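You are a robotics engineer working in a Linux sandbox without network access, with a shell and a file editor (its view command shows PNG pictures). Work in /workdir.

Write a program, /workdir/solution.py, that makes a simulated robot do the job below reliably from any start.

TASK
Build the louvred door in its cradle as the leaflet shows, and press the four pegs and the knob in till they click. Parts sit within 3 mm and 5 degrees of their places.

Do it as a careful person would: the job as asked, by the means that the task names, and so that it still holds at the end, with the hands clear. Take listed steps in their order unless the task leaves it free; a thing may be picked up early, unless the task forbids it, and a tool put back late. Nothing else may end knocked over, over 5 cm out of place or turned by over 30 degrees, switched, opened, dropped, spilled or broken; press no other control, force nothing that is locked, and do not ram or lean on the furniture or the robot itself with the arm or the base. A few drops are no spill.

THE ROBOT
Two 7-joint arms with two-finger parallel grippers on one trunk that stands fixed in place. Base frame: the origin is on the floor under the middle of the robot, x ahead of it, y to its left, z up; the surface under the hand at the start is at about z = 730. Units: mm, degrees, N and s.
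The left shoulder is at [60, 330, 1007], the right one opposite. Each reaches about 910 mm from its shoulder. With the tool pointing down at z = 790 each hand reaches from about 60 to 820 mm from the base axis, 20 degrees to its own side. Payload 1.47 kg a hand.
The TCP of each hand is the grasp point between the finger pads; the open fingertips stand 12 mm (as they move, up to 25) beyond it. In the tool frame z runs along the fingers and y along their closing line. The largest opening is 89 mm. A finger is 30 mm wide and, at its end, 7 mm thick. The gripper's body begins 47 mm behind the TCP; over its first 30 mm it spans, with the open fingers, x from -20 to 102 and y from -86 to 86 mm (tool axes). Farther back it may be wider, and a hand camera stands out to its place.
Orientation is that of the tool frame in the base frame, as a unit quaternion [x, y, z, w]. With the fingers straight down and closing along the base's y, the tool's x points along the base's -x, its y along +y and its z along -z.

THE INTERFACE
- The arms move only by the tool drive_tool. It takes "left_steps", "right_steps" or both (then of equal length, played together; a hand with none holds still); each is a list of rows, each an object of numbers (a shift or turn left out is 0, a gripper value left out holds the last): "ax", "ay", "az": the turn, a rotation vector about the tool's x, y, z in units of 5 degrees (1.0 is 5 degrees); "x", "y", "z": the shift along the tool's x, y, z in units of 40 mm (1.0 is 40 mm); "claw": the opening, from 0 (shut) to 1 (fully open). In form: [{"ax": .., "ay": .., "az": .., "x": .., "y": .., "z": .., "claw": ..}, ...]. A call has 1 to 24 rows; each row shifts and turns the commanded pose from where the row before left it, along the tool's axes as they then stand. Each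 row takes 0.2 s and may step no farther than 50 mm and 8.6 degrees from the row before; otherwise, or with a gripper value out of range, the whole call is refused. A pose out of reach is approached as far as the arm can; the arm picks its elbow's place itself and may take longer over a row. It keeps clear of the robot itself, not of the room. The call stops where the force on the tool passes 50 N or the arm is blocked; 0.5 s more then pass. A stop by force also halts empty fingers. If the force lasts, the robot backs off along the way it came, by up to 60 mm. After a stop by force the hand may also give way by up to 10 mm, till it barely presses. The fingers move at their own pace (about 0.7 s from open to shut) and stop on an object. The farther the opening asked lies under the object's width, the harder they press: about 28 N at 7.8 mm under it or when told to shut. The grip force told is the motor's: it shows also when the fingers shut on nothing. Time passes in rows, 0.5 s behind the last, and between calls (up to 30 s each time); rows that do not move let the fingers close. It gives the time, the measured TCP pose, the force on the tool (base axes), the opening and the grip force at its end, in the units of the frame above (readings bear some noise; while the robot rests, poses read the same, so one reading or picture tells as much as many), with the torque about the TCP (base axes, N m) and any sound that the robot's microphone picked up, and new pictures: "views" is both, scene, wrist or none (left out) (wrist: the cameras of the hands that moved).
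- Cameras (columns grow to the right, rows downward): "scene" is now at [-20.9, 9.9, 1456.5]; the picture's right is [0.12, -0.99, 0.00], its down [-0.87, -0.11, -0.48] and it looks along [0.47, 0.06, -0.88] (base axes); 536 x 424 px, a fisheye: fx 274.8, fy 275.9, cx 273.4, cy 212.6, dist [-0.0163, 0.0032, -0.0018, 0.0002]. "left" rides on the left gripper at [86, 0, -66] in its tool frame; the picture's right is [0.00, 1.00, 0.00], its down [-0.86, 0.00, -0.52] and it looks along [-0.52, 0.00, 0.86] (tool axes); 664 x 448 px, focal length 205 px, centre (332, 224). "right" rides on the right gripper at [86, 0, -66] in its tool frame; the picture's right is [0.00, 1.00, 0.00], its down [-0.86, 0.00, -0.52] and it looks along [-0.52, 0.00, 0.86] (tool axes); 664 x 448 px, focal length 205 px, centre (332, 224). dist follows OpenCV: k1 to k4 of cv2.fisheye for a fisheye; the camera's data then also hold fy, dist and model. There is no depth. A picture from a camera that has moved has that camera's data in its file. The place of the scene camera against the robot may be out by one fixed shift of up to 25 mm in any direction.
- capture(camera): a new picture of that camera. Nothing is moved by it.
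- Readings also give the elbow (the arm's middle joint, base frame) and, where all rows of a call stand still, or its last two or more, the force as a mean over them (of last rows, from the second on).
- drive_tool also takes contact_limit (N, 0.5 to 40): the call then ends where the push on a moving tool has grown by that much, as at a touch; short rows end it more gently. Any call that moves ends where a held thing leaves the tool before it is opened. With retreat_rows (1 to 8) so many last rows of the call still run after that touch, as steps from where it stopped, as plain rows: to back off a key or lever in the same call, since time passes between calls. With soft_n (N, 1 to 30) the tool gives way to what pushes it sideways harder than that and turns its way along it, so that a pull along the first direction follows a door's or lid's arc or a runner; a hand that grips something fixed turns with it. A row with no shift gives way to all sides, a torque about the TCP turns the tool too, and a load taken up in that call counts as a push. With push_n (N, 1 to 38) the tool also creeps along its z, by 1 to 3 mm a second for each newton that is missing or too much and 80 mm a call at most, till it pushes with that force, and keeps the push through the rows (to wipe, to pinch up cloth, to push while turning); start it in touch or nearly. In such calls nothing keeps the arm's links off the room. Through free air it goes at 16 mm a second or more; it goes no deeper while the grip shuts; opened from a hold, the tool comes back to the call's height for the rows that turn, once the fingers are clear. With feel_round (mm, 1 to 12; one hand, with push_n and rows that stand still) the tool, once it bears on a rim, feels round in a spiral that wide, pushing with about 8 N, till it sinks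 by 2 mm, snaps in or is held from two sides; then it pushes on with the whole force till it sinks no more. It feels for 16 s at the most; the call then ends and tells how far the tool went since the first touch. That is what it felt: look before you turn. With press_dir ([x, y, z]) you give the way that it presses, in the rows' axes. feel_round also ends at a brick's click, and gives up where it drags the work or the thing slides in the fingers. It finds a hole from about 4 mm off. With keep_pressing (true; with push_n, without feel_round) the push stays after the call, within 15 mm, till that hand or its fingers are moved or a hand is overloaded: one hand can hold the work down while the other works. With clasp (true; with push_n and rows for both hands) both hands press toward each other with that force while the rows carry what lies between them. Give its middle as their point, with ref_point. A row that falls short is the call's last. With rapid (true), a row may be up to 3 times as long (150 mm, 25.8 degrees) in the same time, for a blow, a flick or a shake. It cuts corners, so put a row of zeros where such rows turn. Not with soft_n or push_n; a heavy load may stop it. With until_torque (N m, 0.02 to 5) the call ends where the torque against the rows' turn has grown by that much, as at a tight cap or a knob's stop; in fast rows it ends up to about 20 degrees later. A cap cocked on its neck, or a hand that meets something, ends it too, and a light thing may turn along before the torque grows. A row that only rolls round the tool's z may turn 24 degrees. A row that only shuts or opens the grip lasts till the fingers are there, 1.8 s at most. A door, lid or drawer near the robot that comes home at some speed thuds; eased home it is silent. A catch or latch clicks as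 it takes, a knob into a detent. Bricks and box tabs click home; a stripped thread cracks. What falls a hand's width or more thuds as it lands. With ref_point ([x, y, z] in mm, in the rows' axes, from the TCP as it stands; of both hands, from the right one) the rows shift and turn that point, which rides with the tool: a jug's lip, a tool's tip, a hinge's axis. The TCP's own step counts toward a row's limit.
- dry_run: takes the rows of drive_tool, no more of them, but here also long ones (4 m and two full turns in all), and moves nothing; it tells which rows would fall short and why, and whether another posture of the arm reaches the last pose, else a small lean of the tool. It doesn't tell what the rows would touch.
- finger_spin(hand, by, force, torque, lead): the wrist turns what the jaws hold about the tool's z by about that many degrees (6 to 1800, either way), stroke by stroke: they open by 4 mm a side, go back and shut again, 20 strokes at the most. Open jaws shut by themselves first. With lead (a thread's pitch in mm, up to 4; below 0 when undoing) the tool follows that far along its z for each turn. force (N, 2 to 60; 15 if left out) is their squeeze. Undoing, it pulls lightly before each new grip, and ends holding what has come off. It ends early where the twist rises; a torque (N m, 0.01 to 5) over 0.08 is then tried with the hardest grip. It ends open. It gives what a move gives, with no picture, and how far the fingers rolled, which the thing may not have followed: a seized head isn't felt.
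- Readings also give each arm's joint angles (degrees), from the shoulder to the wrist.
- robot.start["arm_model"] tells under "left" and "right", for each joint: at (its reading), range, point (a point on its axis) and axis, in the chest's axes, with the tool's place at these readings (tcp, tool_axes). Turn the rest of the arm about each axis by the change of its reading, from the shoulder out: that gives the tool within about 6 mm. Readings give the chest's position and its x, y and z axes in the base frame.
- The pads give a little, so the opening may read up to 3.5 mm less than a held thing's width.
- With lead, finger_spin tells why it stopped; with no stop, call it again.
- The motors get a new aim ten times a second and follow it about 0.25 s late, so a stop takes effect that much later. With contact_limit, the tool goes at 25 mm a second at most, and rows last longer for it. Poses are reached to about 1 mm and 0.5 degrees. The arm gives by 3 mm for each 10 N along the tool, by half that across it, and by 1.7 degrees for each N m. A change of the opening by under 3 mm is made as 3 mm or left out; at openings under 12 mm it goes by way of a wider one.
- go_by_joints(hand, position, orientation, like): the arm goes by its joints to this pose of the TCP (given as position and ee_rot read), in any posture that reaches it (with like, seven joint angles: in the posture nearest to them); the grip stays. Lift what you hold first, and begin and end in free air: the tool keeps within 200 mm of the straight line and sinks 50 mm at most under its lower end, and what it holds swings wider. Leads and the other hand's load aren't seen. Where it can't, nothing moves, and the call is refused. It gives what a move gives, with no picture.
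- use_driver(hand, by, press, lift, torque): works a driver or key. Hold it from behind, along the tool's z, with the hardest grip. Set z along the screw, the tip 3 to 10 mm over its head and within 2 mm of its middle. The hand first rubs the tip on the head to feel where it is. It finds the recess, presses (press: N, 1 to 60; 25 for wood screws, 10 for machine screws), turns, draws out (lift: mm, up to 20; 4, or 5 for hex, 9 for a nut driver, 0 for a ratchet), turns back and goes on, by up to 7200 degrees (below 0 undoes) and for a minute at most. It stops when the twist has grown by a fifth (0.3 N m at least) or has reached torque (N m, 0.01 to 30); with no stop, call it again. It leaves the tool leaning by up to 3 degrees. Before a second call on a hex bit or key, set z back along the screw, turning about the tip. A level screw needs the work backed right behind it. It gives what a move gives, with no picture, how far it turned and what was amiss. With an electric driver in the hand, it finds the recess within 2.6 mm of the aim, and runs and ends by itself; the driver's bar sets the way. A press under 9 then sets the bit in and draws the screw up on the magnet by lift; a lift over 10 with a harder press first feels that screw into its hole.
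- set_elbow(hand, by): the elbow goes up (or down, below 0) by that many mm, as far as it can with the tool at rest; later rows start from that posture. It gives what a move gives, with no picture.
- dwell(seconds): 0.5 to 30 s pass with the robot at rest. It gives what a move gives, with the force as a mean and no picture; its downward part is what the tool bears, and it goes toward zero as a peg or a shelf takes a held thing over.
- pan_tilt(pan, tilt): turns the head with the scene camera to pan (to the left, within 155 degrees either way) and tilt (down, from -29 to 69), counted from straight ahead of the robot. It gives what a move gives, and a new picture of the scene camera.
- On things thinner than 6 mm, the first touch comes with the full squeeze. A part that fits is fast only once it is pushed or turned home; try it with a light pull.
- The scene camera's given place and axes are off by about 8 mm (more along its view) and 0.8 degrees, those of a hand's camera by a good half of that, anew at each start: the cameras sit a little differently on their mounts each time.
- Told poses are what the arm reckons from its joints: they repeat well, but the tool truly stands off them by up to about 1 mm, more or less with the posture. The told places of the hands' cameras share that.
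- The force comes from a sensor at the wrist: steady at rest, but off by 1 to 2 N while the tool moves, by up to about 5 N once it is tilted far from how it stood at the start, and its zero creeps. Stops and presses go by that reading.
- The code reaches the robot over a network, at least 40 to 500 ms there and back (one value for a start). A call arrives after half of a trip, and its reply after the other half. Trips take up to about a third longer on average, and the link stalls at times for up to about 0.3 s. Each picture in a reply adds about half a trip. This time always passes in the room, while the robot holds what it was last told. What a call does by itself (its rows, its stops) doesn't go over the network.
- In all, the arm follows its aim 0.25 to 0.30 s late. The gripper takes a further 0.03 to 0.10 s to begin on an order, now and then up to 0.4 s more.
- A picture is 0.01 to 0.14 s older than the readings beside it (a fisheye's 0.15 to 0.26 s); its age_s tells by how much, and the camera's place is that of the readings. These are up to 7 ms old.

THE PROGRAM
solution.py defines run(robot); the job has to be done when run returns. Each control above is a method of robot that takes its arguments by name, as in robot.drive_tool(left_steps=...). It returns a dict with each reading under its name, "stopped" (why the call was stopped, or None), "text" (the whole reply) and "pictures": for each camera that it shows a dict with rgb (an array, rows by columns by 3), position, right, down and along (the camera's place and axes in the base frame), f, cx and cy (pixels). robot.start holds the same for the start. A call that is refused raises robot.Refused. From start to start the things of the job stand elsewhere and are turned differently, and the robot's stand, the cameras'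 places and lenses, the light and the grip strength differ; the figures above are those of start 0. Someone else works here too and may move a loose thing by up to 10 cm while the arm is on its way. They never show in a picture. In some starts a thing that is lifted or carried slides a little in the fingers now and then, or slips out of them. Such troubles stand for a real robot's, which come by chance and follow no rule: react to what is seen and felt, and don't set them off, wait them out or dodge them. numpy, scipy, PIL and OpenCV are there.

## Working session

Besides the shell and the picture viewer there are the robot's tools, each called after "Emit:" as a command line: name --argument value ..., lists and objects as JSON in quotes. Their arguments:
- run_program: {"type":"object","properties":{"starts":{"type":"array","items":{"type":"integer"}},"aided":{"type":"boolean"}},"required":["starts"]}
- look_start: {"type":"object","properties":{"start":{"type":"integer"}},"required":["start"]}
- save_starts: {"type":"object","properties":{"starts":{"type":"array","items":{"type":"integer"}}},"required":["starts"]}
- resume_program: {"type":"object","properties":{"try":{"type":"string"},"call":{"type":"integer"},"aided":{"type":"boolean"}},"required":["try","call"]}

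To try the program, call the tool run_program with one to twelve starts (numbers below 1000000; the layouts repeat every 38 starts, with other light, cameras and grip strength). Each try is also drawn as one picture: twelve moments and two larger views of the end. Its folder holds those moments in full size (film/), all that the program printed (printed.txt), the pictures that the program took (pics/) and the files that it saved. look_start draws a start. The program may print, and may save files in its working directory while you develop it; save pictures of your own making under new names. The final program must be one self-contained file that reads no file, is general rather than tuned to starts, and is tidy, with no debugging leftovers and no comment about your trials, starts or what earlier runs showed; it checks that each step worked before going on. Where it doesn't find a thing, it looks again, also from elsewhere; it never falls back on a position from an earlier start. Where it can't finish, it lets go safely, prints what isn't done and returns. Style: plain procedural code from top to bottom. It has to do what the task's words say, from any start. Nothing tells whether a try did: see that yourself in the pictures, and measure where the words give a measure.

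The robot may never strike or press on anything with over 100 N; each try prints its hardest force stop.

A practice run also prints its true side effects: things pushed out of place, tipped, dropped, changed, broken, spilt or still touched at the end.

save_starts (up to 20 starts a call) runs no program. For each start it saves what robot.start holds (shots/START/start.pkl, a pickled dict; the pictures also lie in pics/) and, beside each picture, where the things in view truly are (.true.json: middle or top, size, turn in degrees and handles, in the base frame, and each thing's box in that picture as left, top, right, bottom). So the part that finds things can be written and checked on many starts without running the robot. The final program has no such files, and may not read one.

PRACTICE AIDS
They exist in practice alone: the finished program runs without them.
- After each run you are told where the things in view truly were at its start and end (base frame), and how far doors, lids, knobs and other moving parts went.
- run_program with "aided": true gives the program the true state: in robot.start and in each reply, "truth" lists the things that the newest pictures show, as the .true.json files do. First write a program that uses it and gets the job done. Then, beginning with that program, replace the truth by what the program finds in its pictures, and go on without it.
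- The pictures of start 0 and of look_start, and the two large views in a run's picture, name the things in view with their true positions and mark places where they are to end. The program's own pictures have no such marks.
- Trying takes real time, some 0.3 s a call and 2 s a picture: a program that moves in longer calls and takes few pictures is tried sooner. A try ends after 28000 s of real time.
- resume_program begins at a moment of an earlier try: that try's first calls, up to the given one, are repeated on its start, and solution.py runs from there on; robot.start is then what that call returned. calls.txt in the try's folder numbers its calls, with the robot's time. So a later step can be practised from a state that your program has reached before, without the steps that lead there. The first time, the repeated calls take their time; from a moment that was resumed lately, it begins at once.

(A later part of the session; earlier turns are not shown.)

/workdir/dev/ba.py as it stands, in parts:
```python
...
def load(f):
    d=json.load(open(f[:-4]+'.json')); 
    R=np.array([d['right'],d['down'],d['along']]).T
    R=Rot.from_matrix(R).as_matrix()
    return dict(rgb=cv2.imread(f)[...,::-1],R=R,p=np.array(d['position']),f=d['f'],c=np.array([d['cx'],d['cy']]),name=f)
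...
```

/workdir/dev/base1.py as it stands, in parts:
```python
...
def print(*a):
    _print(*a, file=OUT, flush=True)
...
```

View /workdir/viz/a.png

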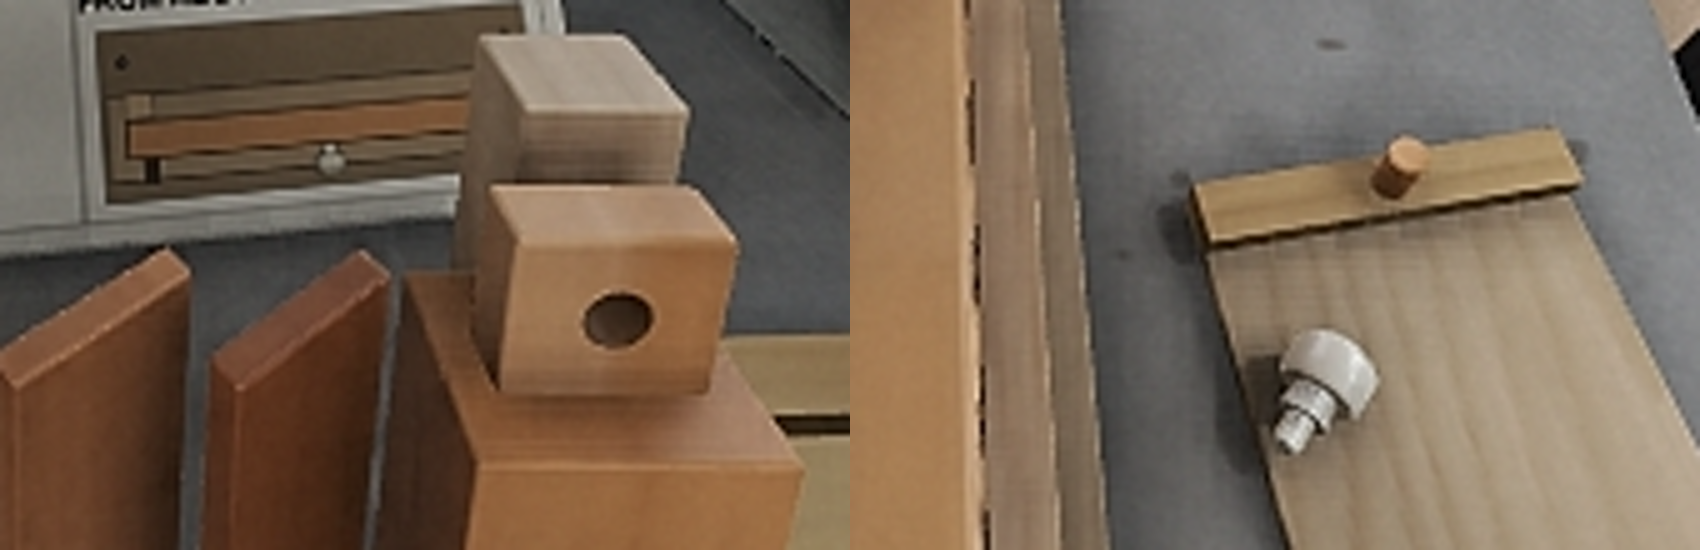

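```bash
cd /workdir; ls dev; ls runs | wc -l; cat dev/base1.py; cat dev/e9lib.py
```

```text
ba.py
base0.py
base1.py
dump.py
e1.py
e10.py
e11.py
e12.py
e13.py
e14.py
e15.py
e2.py
e3.py
e4.py
e5.py
e6.py
e7.py
e8.py
e9.py
e9lib.py
g1.py
m1.py
m2.py
m3.py
m4.py
m5.py
m6.py
sheet.py
sheet2.py
up.py
vis0.py
x_pic.pkl
x_tcp.pkl
xc.pkl
xr.pkl
28
import numpy as np, cv2, pickle, time
from scipy.spatial.transform import Rotation as Rot
np.set_printoptions(precision=2, suppress=True, linewidth=200)
OUT = open('out.txt', 'w')
_print = print
def print(*a):
    _print(*a, file=OUT, flush=True)
S = {}; CMD = {}; LOG = []
def pose(hand):
    r = S['r']
    return np.array(r[hand + '_position'], float), Rot.from_quat(r[hand + '_ee_rot']).as_matrix()
def begin(robot):
    S['r'] = robot.start; S['robot'] = robot
    for h in ('left', 'right'): CMD[h] = pose(h)
def extra(r):
    return [l.replace('the force on the tool changed by as much as was asked; the commanded pose now lies on the row\'s line, as far along as the tool got','TOUCH') for l in r['text'].split('\n') if not l.startswith(('left_', 'right_', 'chest', 'head', 'clock', 'left joints', 'right joints', 'stops so'))]
def show(tag, hand):
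    r = S['r']; q, Q = pose(hand); p, R = CMD[hand]
    print(f"{tag} t={r['clock']} {q} F={r[hand+'_force']} M={r[hand+'_moment']} w={r[hand+'_grip_width']}/{r[hand+'_finger_force']} dp={q-p} dr={np.degrees(Rot.from_matrix(Q@R.T).as_rotvec())}", *extra(r))
def rows_to(p0, R0, p1, R1, step=40., turn=8., claw=None):
    rv = Rot.from_matrix(R0.T @ R1).as_rotvec()
    n = int(max(1, np.ceil(np.linalg.norm(p1 - p0) / step), np.ceil(np.degrees(np.linalg.norm(rv)) / turn)))
    rows = []
    for i in range(n):
        R = R0 @ Rot.from_rotvec(rv * i / n).as_matrix()
        d = R.T @ (p1 - p0) / n / 40
        a = np.degrees(rv) / n / 5
        row = dict(x=d[0], y=d[1], z=d[2], ax=a[0], ay=a[1], az=a[2])
        if claw is not None: row['claw'] = claw
        rows.append({k: float(v) for k, v in row.items()})
    return rows
def move(hand, p, R=None, tag=None, rest=0, **kw):
    p0, R0 = CMD[hand]; p = np.array(p, float)
    if R is None: R = R0
    rk = {k: kw.pop(k) for k in ('step', 'turn', 'claw') if k in kw}
    rows = rows_to(p0, R0, p, R, **rk) + [{}] * rest
    CMD[hand] = p, R
    for i in range(0, len(rows), 24):
        r = S['r'] = S['robot'].drive_tool(**{hand + '_steps': rows[i:i + 24]}, **kw)
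        if r['stopped']: break
    if tag or r['stopped'] or extra(r): show(tag, hand)
    if r['stopped'] or 'measured one' in r['text'] or np.linalg.norm(pose(hand)[0] - p) > 5: CMD[hand] = pose(hand)
    return r
def rel(hand, d, **kw): return move(hand, CMD[hand][0] + d, **kw)
def claw(hand, w, tag=None):
    r = S['r'] = S['robot'].drive_tool(**{hand + '_steps': [dict(claw=w / 89)]})
    if tag: show(tag, hand)
def ori(yaw=0, pitch=0, roll=0):
    return Rot.from_euler('z', yaw, degrees=True).as_matrix() @ Rot.from_euler('y', -pitch, degrees=True).as_matrix() @ Rot.from_euler('x', roll, degrees=True).as_matrix() @ np.diag([-1., 1, -1])
CAM = np.array([86., 0, -66])
def snap(hand):
    c = S['robot'].capture(camera=hand)
    r = {k: v for k, v in S['r'].items() if k != 'pictures'}; r['truth'] = c.get('truth')
    LOG.append((hand, r, c['pictures'][hand])); print('pic', len(LOG) - 1, hand)
    pickle.dump(LOG, open('log.pkl', 'wb'))
def look(hand, c, R, **kw):
    move(hand, np.array(c, float) - R @ CAM, R, rest=2, **kw); snap(hand)
def vec(a): return np.array([np.cos(np.radians(a)), np.sin(np.radians(a)), 0])
Z = np.array([0, 0, 1.])
def insert(h, tip, R, L, depth, n, u, lim=6, pat=((0,0),(1,0),(-1,0),(0,1.3),(0,-1.3),(1,1.3),(-1,-1.3),(1,-1.3),(-1,1.3))):
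    t = R.T @ (-L * Z)
    for dn, du in pat:
        goal = tip + dn * n + du * u
        p = goal + L * Z
        for k in range(3):
            move(h, p + 10 * Z, R); move(h, p + 4 * Z, step=4, rest=1)
            q, Q = pose(h); e = goal - (q + Q @ t); e[2] = 0
            if np.linalg.norm(e) < 0.5: break
            p = p + e * 0.8
        r = S['r'] = S['robot'].drive_tool(**{h + '_steps': rows_to(p + 4 * Z, R, p - depth * Z, R, step=3)}, contact_limit=lim)
        q, Q = pose(h); d = q + Q @ t - tip
        print(f"   try {dn},{du} -> n={d@n:.1f} u={d@u:.1f} z={d[2]:.1f} t={r['clock']}")
        CMD[h] = (np.r_[p[:2], q[2]], R)
        if d[2] < -7: return d
    raise SystemExit
def park(h): 
    s = 1 if h == 'left' else -1
    p = CMD[h][0].copy(); p[2] = max(p[2], 1030); move(h, p)
    move(h, [330, 430 * s, 1100], ori(60 * s))
def carry(h, src, yaw0, top, L, tip, yaw1, depth, w, n, u, app, g=13):
    tcpz = top + 25 - g; L = L + 25 - g
    move(h, [src[0], src[1], 1010], ori(yaw0), claw=(w + 18) / 89)
    move(h, [src[0], src[1], tcpz + 30]); move(h, [src[0], src[1], tcpz], rest=2); claw(h, 0)
    move(h, [src[0], src[1], tcpz + 40], step=15); move(h, [src[0] - 15, src[1], 888 + L])
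    move(h, [400, src[1], 888 + L]); move(h, [400, tip[1] + app[1], 888 + L], ori(yaw1))
    move(h, tip + app + (L + 12) * Z)
    d = insert(h, tip, CMD[h][1], L, depth, n, u)
    claw(h, max(12.2, w + 4)); rel(h, 35 * Z, step=10); move(h, [400, tip[1], 1020])
    return d
MR = Rot.from_matrix(np.array([[0, 1, 0], [-0.8565, 0, -0.5161], [-0.5161, 0, 0.8565]]).T).as_matrix()
def aim(c, target, up=(0, 0, 1)):
    a = np.array(target, float) - c; a /= np.linalg.norm(a); r = -np.cross(a, up); r /= np.linalg.norm(r); d = np.cross(a, r)
    return np.array([r, d, a]).T @ MR.T
def truth(*keys): print([(t['name'][:10], t['centre'], t['yaw'], t['tilt']) for t in LOG[-1][1]['truth'] if any(k in t['name'] for k in keys)])
```

```bash
cd /workdir; cat dev/vis0.py; cat dev/up.py; cat dev/dump.py; ls shots/0 shots/0/pics; cat shots/0/pics/*scene.true.json | head -c 5000
```

```text
import numpy as np, cv2, pickle
from scipy.spatial.transform import Rotation as Rot
from scipy.optimize import least_squares
np.set_printoptions(precision=2, suppress=True, linewidth=200)
def rv(v): return Rot.from_rotvec(np.radians(v)).as_matrix()
MR = np.array([[0,1,0],[-0.8565,0,-0.5161],[-0.5161,0,0.8565]]).T
MR = Rot.from_matrix(MR).as_matrix()
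def mkview(h,r,p,src='pic'):
    Rc=Rot.from_matrix(np.array([p['right'],p['down'],p['along']]).T).as_matrix()
    Rt=Rc@MR.T
    pt=np.array(r[h+'_position']) if src=='tcp' else p['position']-Rt@np.array([86.5,0,-66])
    return dict(hand=h,rgb=p['rgb'],im=cv2.GaussianBlur(p['rgb'].astype(np.float32),(0,0),0.6),Rt=Rt,pt=pt,f=p['f'],c=np.array([p['cx'],p['cy']])-0.5,w=r[h+'_grip_width'],q=np.array(r[h+'_joint angles']))
def cam(v,m):
    return v['Rt']@MR@rv(m[3:6]), v['pt']+v['Rt']@(np.array([86.5,0,-66])+m[:3])
def proj(v,m,X):
    R,C=cam(v,m); Y=(X-C)@R
    return Y[...,:2]/Y[...,2:]*v['f']*(1+(m[6]/100 if len(m)>6 else 0))+v['c'],Y[...,2]
def box_edges(lo,hi):
    lo,hi=np.array(lo,float),np.array(hi,float); E=[]; I=np.eye(3)
    for k in range(3):
        i,j=(k+1)%3,(k+2)%3
        for si in (0,1):
            for sj in (0,1):
                a=lo.copy(); a[i]=(lo,hi)[si][i]; a[j]=(lo,hi)[sj][j]; b=a.copy(); b[k]=hi[k]
                E.append([a,b,I[i]*(2*si-1),I[j]*(2*sj-1)])
    return E
def rim(P,n):
    P=np.array(P,float); n=np.array(n,float)
    return [[P[i-1],P[i],n,n] for i in range(len(P))]
def hidden(X,C,boxes):
    out=np.zeros(len(X),bool)
    for R,p,lo,hi in boxes:
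        o=(C-p)@R; d=(X-C)@R; d=np.where(abs(d)<1e-9,1e-9,d)
        t1=(lo-o)/d; t2=(hi-o)/d
        tn=np.minimum(t1,t2).max(1); tf=np.maximum(t1,t2).min(1)
        out|=(tn<tf)&(tn<1)&(tf>0)
    return out
def grip_boxes(v):
    h=v['w']/2; B=[]
    for s in (-1,1):
        for lo,hi in (([-17,h-2,-50],[17,h+12,14+13*(1-h/44)]),([-21,h,-70],[21,h+32,-27+13*(1-h/44)])):
            lo,hi=np.array(lo,float),np.array(hi,float)
            if s<0: lo[1],hi[1]=-hi[1],-lo[1]
            B.append((v['Rt'],v['pt'],lo,hi))
    B.append((v['Rt'],v['pt'],np.array([-40,-60,-150.]),np.array([36,60,-55.])))
    return B
def search(v,uv,n,L):
    s=np.arange(-L-1,L+1.01,0.5); t=np.c_[-n[:,1],n[:,0]]
    pr=0
    for k in (-1,0,1):
        P=(uv[:,None]+s[None,:,None]*n[:,None]+k*t[:,None]).astype(np.float32)
        pr=pr+cv2.remap(v['im'],P[...,0],P[...,1],cv2.INTER_CUBIC,borderMode=cv2.BORDER_REPLICATE)/3
    g=np.linalg.norm(pr[:,2:]-pr[:,:-2],axis=2); s=s[1:-1]
    pk=(g[:,1:-1]>=g[:,2:])&(g[:,1:-1]>g[:,:-2])
    sc=np.where(pk,np.sqrt(g[:,1:-1])*np.exp(-0.5*(s[1:-1]/(0.7*L))**2),0)
    j=sc.argmax(1)+1; i=np.arange(len(uv))
    a,b,c=g[i,j-1],g[i,j],g[i,j+1]
    off=s[j]+0.25*(a-c)/np.minimum(a-2*b+c,-1e-6)
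    return off,np.where(sc.max(1)>0,b,0)
def fit(views,build,x0,Ls=(6,4,3,2,2),prior=None,step=3.,verbose=True,thr=6):
    """build(x,view_index)->(edges Nx4x3 world, boxes, mount)"""
    x=np.array(x0,float)
    for L in Ls:
        obs=[]
        for k,v in enumerate(views):
            E,B,m=build(x,k); R,C=cam(v,m)
            ln=np.linalg.norm(E[:,1]-E[:,0],axis=1); cnt=np.maximum(1,(ln/step).astype(int))
            e=np.repeat(np.arange(len(E)),cnt); t=np.concatenate([(np.arange(c)+0.5+0.3*(c>1))/(c+0.6*(c>1)) for c in cnt])
            X=E[e,0]+t[:,None]*(E[e,1]-E[e,0]); d=C-X; d/=np.linalg.norm(d,axis=1)[:,None]
            f1,f2=np.sum(d*E[e,2],1),np.sum(d*E[e,3],1)
            uv,z=proj(v,m,X)
            ok=(np.maximum(f1,f2)>0.12)&(z>20)&(uv[:,0]>5)&(uv[:,0]<658)&(uv[:,1]>5)&(uv[:,1]<442)
            ok&=~hidden(X,C,[(a,b,lo+0.4,hi-0.4) for a,b,lo,hi in B]+(grip_boxes(v) if v.get('mask',1) else []))
            e,t,X,uv=e[ok],t[ok],X[ok],uv[ok]
            if not len(e): obs.append(None); continue
            T=proj(v,m,X+(E[e,1]-E[e,0])/ln[e,None]*0.1)[0]-uv; T/=np.linalg.norm(T,axis=1)[:,None]
            n=np.c_[-T[:,1],T[:,0]]
            off,g=search(v,uv,n,L); ok=g>thr
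            v['pts']=(uv,uv+off[:,None]*n,ok)
            obs.append((e[ok],t[ok],(uv+off[:,None]*n)[ok],n[ok],np.minimum(1,g[ok]/25)))
        def res(x):
            out=[]
            for k,(v,o) in enumerate(zip(views,obs)):
                if o is None: continue
                E,B,m=build(x,k); e,t,q,n,w=o
                out.append(w*np.sum((proj(v,m,E[e,0]+t[:,None]*(E[e,1]-E[e,0]))[0]-q)*n,1))
            return out
        pr=(lambda x:(x-x0)/prior*0.3) if prior is not None else (lambda x:(x-x0)*1e-3)
        r=least_squares(lambda x:np.concatenate(res(x)+[pr(x)]),x,loss='cauchy',f_scale=0.15*L,max_nfev=8,diff_step=None)
        x=r.x
    if verbose: print('med',[round(float(np.median(abs(a))),2) for a in res(x) if len(a)], 'n',len(r.fun))
    return x
def draw(v,E,B,m,sc=2,col=(0,255,0)):
    im=cv2.resize(v['rgb'][...,::-1],None,fx=sc,fy=sc,interpolation=cv2.INTER_CUBIC)
    R,C=cam(v,m)
    for a,b,n1,n2 in E:
        t=np.linspace(0,1,max(2,int(np.linalg.norm(b-a)/2)))[:,None]; X=a+t*(b-a); d=C-X
        ok=(np.maximum(d@n1,d@n2)>0)&~hidden(X,C,[(a,b,lo+0.4,hi-0.4) for a,b,lo,hi in B]+(grip_boxes(v) if v.get('mask',1) else []))
        uv,z=proj(v,m,X)
        for q in uv[ok&(z>10)]:
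            x,y=np.round((q+0.5)*sc-0.5).astype(int)
            if 0<=x<im.shape[1] and 0<=y<im.shape[0]: im[y,x]=col
    return im
def place(E,B,R,p):
    E=np.array(E,float)@R.T; E[:,:2]+=p
    return E,[(R,np.array(p,float),np.array(lo,float),np.array(hi,float)) for lo,hi in B]
def ortho(v,m,o,ax,ay,xr,yr,sc):
    xs=np.arange(xr[0],xr[1],1/sc)+0.5/sc; ys=np.arange(yr[0],yr[1],1/sc)+0.5/sc
    X=o+xs[None,:,None]*ax+ys[:,None,None]*ay
    uv,z=proj(v,m,X); uv=uv.astype(np.float32)
    return cv2.remap(v['rgb'],uv[...,0],uv[...,1],cv2.INTER_CUBIC)[...,::-1].copy()
def grid(im,xr,yr,sc,d=10):
    im=cv2.copyMakeBorder(im,14,0,34,0,cv2.BORDER_CONSTANT)
    for x in np.arange(np.ceil(xr[0]/d)*d,xr[1],d):
        u=int(34+(x-xr[0])*sc); cv2.line(im,(u,10),(u,18),(0,255,255)); cv2.putText(im,str(int(x)),(u-10,9),0,0.33,(255,255,255))
        for y in np.arange(np.ceil(yr[0]/d)*d,yr[1],d): cv2.circle(im,(u,int(14+(y-yr[0])*sc)),1,(255,255,0),-1)
    for y in np.arange(np.ceil(yr[0]/d)*d,yr[1],d):
        u=int(14+(y-yr[0])*sc); cv2.putText(im,str(int(y)),(0,u+4),0,0.33,(255,255,255))
    return im
import cv2, sys, numpy as np
# up.py out scale rot file[:x0,y0,x1,y1] ...
out, sc, rot = sys.argv[1], float(sys.argv[2]), int(sys.argv[3])
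ims=[]
for a in sys.argv[4:]:
    f,*c=a.split(':')
    im=cv2.imread(f)
    if c:
        x0,y0,x1,y1=map(int,c[0].split(',')); im=im[y0:y1,x0:x1]
    if rot: im=im[::-1,::-1]
    ims.append(cv2.resize(im,None,fx=sc,fy=sc,interpolation=cv2.INTER_CUBIC))
w=max(i.shape[1] for i in ims); h=max(i.shape[0] for i in ims)
ims=[cv2.copyMakeBorder(i,0,h-i.shape[0],0,w-i.shape[1],cv2.BORDER_CONSTANT) for i in ims]
nc=max(1,min(len(ims),1700//w))
while len(ims)%nc: ims.append(np.zeros_like(ims[0]))
cv2.imwrite(out,np.vstack([np.hstack(ims[i:i+nc]) for i in range(0,len(ims),nc)]))
import pickle,sys,cv2,numpy as np
L=pickle.load(open(sys.argv[1],'rb'))
import os
os.makedirs('viz/d',exist_ok=True)
for i,(h,r,p) in enumerate(L): cv2.imwrite(f'viz/d/{i}.png',p['rgb'][...,::-1])
shots/0:
pics
start.pkl

shots/0/pics:
000_left.json
000_left.png
000_left.true.json
000_right.json
000_right.png
000_right.true.json
000_scene.json
000_scene.png
000_scene.true.json
{"time_s": 0.0, "things": [{"name": "hinge stile", "centre": [377.0, 256.0, 763.0], "size": [340.0, 34.0, 28.0], "yaw": -80.0, "tilt": 90, "foot_top_z": [746.0, 780.0], "box": [146, 182, 256, 202]}, {"name": "knob stile", "centre": [310.0, 244.0, 763.0], "size": [340.0, 34.0, 28.0], "yaw": -80.0, "tilt": 90, "foot_top_z": [746.0, 780.0], "box": [143, 202, 256, 222]}, {"name": "tenoned rail", "centre": [390.0, -70.0, 820.0], "size": [40.0, 28.0, 168.0], "yaw": -90.0, "tilt": 0, "foot_top_z": [736.0, 904.0], "box": [301, 168, 322, 205]}, {"name": "tenoned rail", "centre": [401.0, -232.0, 814.0], "size": [40.0, 28.0, 168.0], "yaw": -127.0, "tilt": 0, "foot_top_z": [730.0, 898.0], "box": [353, 172, 382, 211]}, {"name": "louvre slat", "centre": [482.0, -51.0, 808.0], "size": [30.0, 6.0, 145.0], "yaw": -87.0, "tilt": 0, "foot_top_z": [736.0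, 881.0], "box": [298, 147, 314, 176]}, {"name": "louvre slat", "centre": [485.0, -111.0, 808.0], "size": [30.0, 6.0, 145.0], "yaw": -87.0, "tilt": 0, "foot_top_z": [736.0, 881.0], "box": [319, 148, 335, 178]}, {"name": "louvre slat", "centre": [488.0, -171.0, 808.0], "size": [30.0, 6.0, 145.0], "yaw": -87.0, "tilt": 0, "foot_top_z": [736.0, 881.0], "box": [336, 150, 356, 180]}, {"name": "louvre slat", "centre": [552.0, -48.0, 808.0], "size": [30.0, 6.0, 145.0], "yaw": -87.0, "tilt": 0, "foot_top_z": [736.0, 881.0], "box": [299, 130, 313, 158]}, {"name": "louvre slat", "centre": [555.0, -108.0, 808.0], "size": [30.0, 6.0, 145.0], "yaw": -87.0, "tilt": 0, "foot_top_z": [736.0, 881.0], "box": [316, 131, 333, 160]}, {"name": "louvre slat", "centre": [558.0, -168.0, 808.0], "size": [30.0, 6.0, 145.0], "yaw": -87.0, "tilt": 0, "foot_top_z": [736.0, 881.0], "box": [334, 133, 354, 162]}, {"name": "louvre slat", "centre": [622.0, -45.0, 808.0], "size": [30.0, 6.0, 145.0], "yaw": -87.0, "tilt": 0, "foot_top_z": [736.0, 881.0], "box": [298, 113, 313, 142]}, {"name": "louvre slat", "centre": [625.0, -105.0, 808.0], "size": [30.0, 6.0, 145.0], "yaw": -87.0, "tilt": 0, "foot_top_z": [736.0, 881.0], "box": [316, 115, 332, 144]}, {"name": "louvre slat", "centre": [628.0, -165.0, 808.0], "size": [30.0, 6.0, 145.0], "yaw": -87.0, "tilt": 0, "foot_top_z": [736.0, 881.0], "box": [333, 117, 352, 146]}, {"name": "walnut peg", "centre": [276.0, -133.0, 736.0], "size": [12.0, 12.0, 42.0], "yaw": -87.0, "tilt": 90, "foot_top_z": [730.0, 742.0], "box": [319, 238, 334, 244]}, {"name": "walnut peg", "centre": [279.0, -60.0, 736.0], "size": [12.0, 12.0, 42.0], "yaw": -83.0, "tilt": 90, "foot_top_z": [730.0, 742.0]}, {"name": "walnut peg", "centre": [320.0, -110.0, 759.0], "size": [12.0, 12.0, 42.0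], "yaw": 90.0, "tilt": 0, "foot_top_z": [738.0, 780.0]}]}
```

```bash
cd /workdir; python dev/dump.py runs/009_start19/log.pkl; python dev/up.py viz/a.png 0.83 1 viz/d/{0,1,2,3,4,5,6,7,8,9,10,11}.png; cat dev/m3.py | head -70; ls runs
```

```text
import sys; sys.path.insert(0,'dev')
from vis0 import *
L=pickle.load(open('runs/005_start0/log.pkl','rb'))
views=[mkview(*l,'tcp') for l in L[:17]]
def rect(c,l,w,a,z):
    u=np.array([-np.sin(np.radians(a)),np.cos(np.radians(a)),0]); n=np.array([u[1],-u[0],0]); c=np.array([0,c,z])
    return rim([c+u*l/2+n*w/2,c+u*l/2-n*w/2,c-u*l/2-n*w/2,c-u*l/2+n*w/2],[0,0,1])
def circ(c,r,k=12):
    t=np.arange(k)*2*np.pi/k; r=r/np.cos(np.pi/k)**0.5
    return rim(np.c_[np.full(k,c[0]),c[1]+r*np.cos(t),c[2]+r*np.sin(t)],[-1,0,0])
names='mx my mz rx ry rz  hx hy hz hyaw kx ky kz kyaw  pitch sl sw sa mp ml mw hy1 hz1 hr kz1 kz2 kr  cx cy cz cyaw ol ow0 ow1 il iw bz bl bx0 bx1 px0 px1 py0 py1 pz  T H Ln'.split()
x0=[-5.5,3.3,5,-.4,0,-.5, 377,255.5,765,10,310,243.6,764.6,10, 28,29.5,5.4,35,150,28,10,150,5,4,-5,0,4, 501,221,790,0, 180,-31,31,165,16, 742,185,-46,70, 16,36,145,165,960, 14,17,170]
def build(x,k):
    d=dict(zip(names,x)); g=lambda s:[d[n] for n in s.split()]
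    bx=([-d['T'],-d['Ln'],-d['H']],[d['T'],d['Ln'],d['H']])
    E=box_edges(*bx); K=list(E)
    for i in range(9): E+=rect((i-4)*d['pitch'],d['sl'],d['sw'],d['sa'],d['H'])
    for s in (-1,1):
        E+=rect(s*d['mp'],d['ml'],d['mw'],0,d['H'])+circ([-14,s*d['hy1'],d['hz1']],d['hr']); K+=circ([-14,s*d['hy1'],d['kz1']],d['hr'])
    K+=circ([-14,0,d['kz2']],d['kr'])
    E1,B1=place(E,[bx],rv([0,0,d['hyaw']]),g('hx hy hz')); E2,B2=place(K,[bx],rv([0,0,d['kyaw']]),g('kx ky kz'))
    z=d['cz']; bs=[([d['ow0'],-d['ol'],d['bz']],[d['ow1'],d['ol'],z]),([d['bx0'],-d['bl'],732],[d['bx1'],d['bl'],d['bz']]),([d['px0'],d['py0'],z],[d['px1'],d['py1'],d['pz']]),([d['px0'],-d['py1'],z],[d['px1'],-d['py0'],d['pz']])]
    C=sum([box_edges(*b) for b in bs],[])+rect(0,2*d['il'],2*d['iw'],0,z)
    E3,B3=place(C,bs,rv([0,0,d['cyaw']]),[d['cx'],d['cy'],0])
    return np.concatenate([E1,E2,E3]),B1+B2+B3,x[:6]
if __name__=='__main__':
    x=np.array(x0,float)
    cv2.imwrite('viz/a.png',np.vstack([np.hstack([draw(views[k],*build(x,k),sc=1) for k in ks]) for ks in ((0,1),(6,5),(10,4))]))
002_start1
004_start0
005_start0
006_start0
007_start0
008_start0
009_start0
009_start1
009_start15
009_start17
009_start18
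009_start19
009_start23
009_start30
009_start33
009_start35
009_start6
009_start7
010_start0
011_start0
012_start0
013_start0
014_start0
015_start0
016_start0
017_start0
018_start0
019_start0
```

View /workdir/viz/a.png

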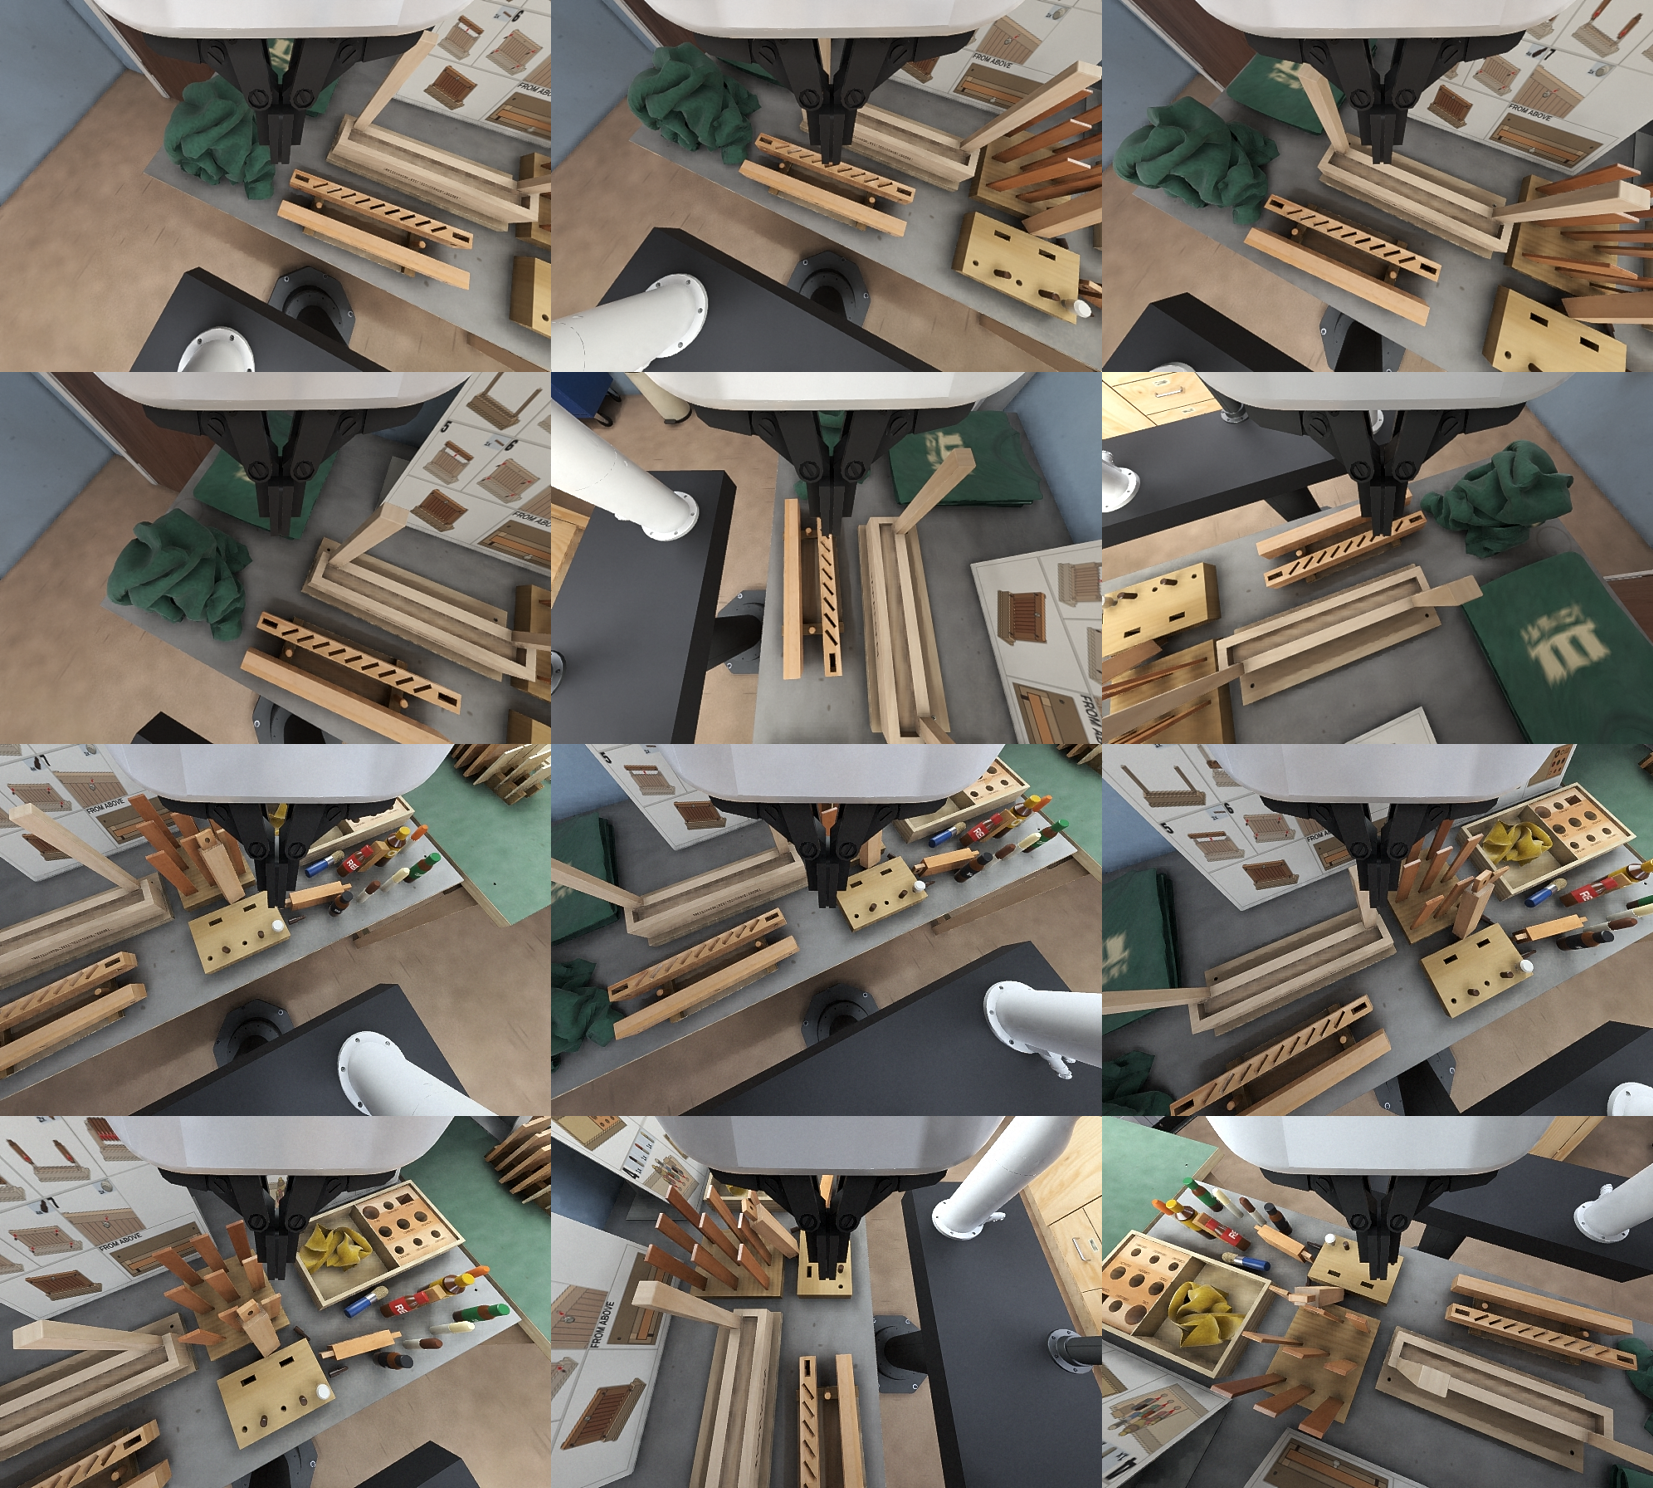

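View /workdir/start0/pics/000_scene.png

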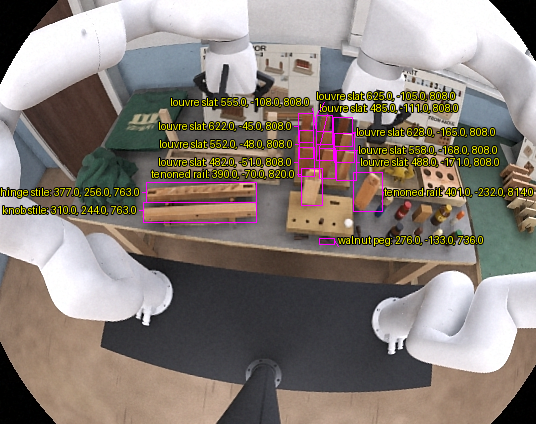

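```bash
cd /workdir; python - <<'E'
import pickle,json,numpy as np,collections
np.set_printoptions(precision=3,suppress=True,linewidth=200)
s=pickle.load(open('shots/0/start.pkl','rb'))
print([k for k in s])
for h in ('left','right'):
    m=s['arm_model'][h]; print(h,type(m), list(m) if isinstance(m,dict) else '')
    print(m)
names=collections.Counter()
for i in range(38):
    T=json.load(open(f'shots/{i}/pics/000_scene.true.json'))['things']
    for t in T: names[t['name'],tuple(t['size'])]+=1
print(names)
for i in range(0,38,6):
    s=pickle.load(open(f'shots/{i}/start.pkl','rb')); print(i,s['chest position'],s['chest axes'][0],s['left_position'],s['right_position'],s['pictures']['left']['f'],s['pictures']['right']['f'],s['pictures']['left']['cx'],s['pictures']['left']['cy'])
E
```

```text
['stopped', 'text', 'clock', 'left_position', 'left_ee_rot', 'left_force', 'left_moment', 'left_grip_width', 'left_finger_force', 'left_joint angles', 'left_elbow', 'right_position', 'right_ee_rot', 'right_force', 'right_moment', 'right_grip_width', 'right_finger_force', 'right_joint angles', 'right_elbow', 'chest position', 'chest axes', 'head pan, tilt', 'pictures', 'arm_model']
left <class 'dict'> ['at', 'range', 'point', 'axis', 'slides', 'tcp', 'tool_axes']
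{'at': [40.9, -8.65, -11.96, 112.11, -1.87, 76.38, -150.51], 'range': [[-175.0, 175.0], [-116.0, 118.0], [-175.0, 175.0], [-3.0, 181.0], [-175.0, 175.0], [-95.0, 178.0], [-175.0, 175.0]], 'point': [[60.0, 330.0, 0.0], [60.0, 330.0, 0.0], [26.7, 358.8, 289.7], [72.2, 333.8, 297.4], [379.0, 163.0, 291.9], [379.0, 163.0, 291.9], [445.1, 125.7, 194.8]], 'axis': [[0.0, 0.0, -1.0], [0.6547, 0.7558, 0.0], [0.1137, -0.0985, -0.9886], [0.4857, 0.8735, -0.0312], [-0.8457, 0.4787, 0.2359], [0.4927, 0.8702, 0.0006], [0.0, -0.0007, 1.0]], 'slides': [False, False, False, False, False, False, False], 'tcp': [445.1, 125.8, 45.0], 'tool_axes': [[-1.0, 0.0005, 0.0], [0.0005, 1.0, 0.0007], [0.0, 0.0007, -1.0]]}
right <class 'dict'> ['at', 'range', 'point', 'axis', 'slides', 'tcp', 'tool_axes']
{'at': [60.27, -24.14, -21.96, 119.65, -8.87, 83.01, -138.89], 'range': [[-175.0, 175.0], [-116.0, 118.0], [-175.0, 175.0], [-3.0, 181.0], [-175.0, 175.0], [-95.0, 178.0], [-175.0, 175.0]], 'point': [[60.0, -330.0, 0.0], [60.0, -330.0, 0.0], [0.6, -434.0, 267.4], [39.7, -405.2, 287.3], [310.5, -184.3, 321.6], [310.5, -184.3, 321.6], [367.7, -134.3, 224.6]], 'axis': [[0.0, 0.0, 1.0], [-0.8684, 0.4959, 0.0], [-0.2028, -0.3551, 0.9126], [-0.6361, 0.7563, 0.1529], [0.7473, 0.6532, -0.1218], [-0.6581, 0.7529, -0.0001], [0.0, -0.0001, -1.0]], 'slides': [False, False, False, False, False, False, False], 'tcp': [367.7, -134.3, 74.8], 'tool_axes': [[-1.0, -0.0009, 0.0], [-0.0009, 1.0, -0.0001], [0.0, -0.0001, -1.0]]}
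Counter({('louvre slat', (30.0, 6.0, 145.0)): 342, ('walnut peg', (12.0, 12.0, 42.0)): 114, ('tenoned rail', (40.0, 28.0, 168.0)): 76, ('hinge stile', (340.0, 34.0, 28.0)): 38, ('knob stile', (340.0, 34.0, 28.0)): 38})
0 [-0.2, 0.1, 1007.0] [1.0, 0.0004, 0.0] [445.0, 125.8, 1052.0] [367.9, -134.2, 1081.6] 205.3 205.3 332.0 224.0
6 [-0.0, 0.1, 1006.7] [1.0, 0.0, 0.0] [460.9, 269.9, 1004.9] [377.1, -104.7, 1071.2] 205.3 205.3 332.0 224.0
12 [0.0, 0.1, 1007.1] [1.0, 0.0004, 0.0] [346.3, 182.9, 1100.2] [426.2, -180.1, 1034.9] 205.3 205.3 332.0 224.0
18 [-0.1, -0.0, 1007.0] [1.0, 0.0004, 0.0] [381.8, 86.4, 1082.2] [420.3, -275.0, 1018.4] 205.3 205.3 332.0 224.0
24 [-0.2, -0.1, 1007.0] [1.0, 0.0004, 0.0] [434.2, 159.5, 1022.0] [379.3, -265.5, 1104.2] 205.3 205.3 332.0 224.0
30 [0.1, -0.1, 1006.9] [1.0, 0.0004, 0.0] [393.0, 244.3, 1104.1] [429.6, -172.3, 1038.7] 205.3 205.3 332.0 224.0
36 [0.0, 0.1, 1006.9] [1.0, 0.0, 0.0] [387.8, 55.7, 1080.8] [430.3, -341.4, 1060.7] 205.3 205.3 332.0 224.0
```

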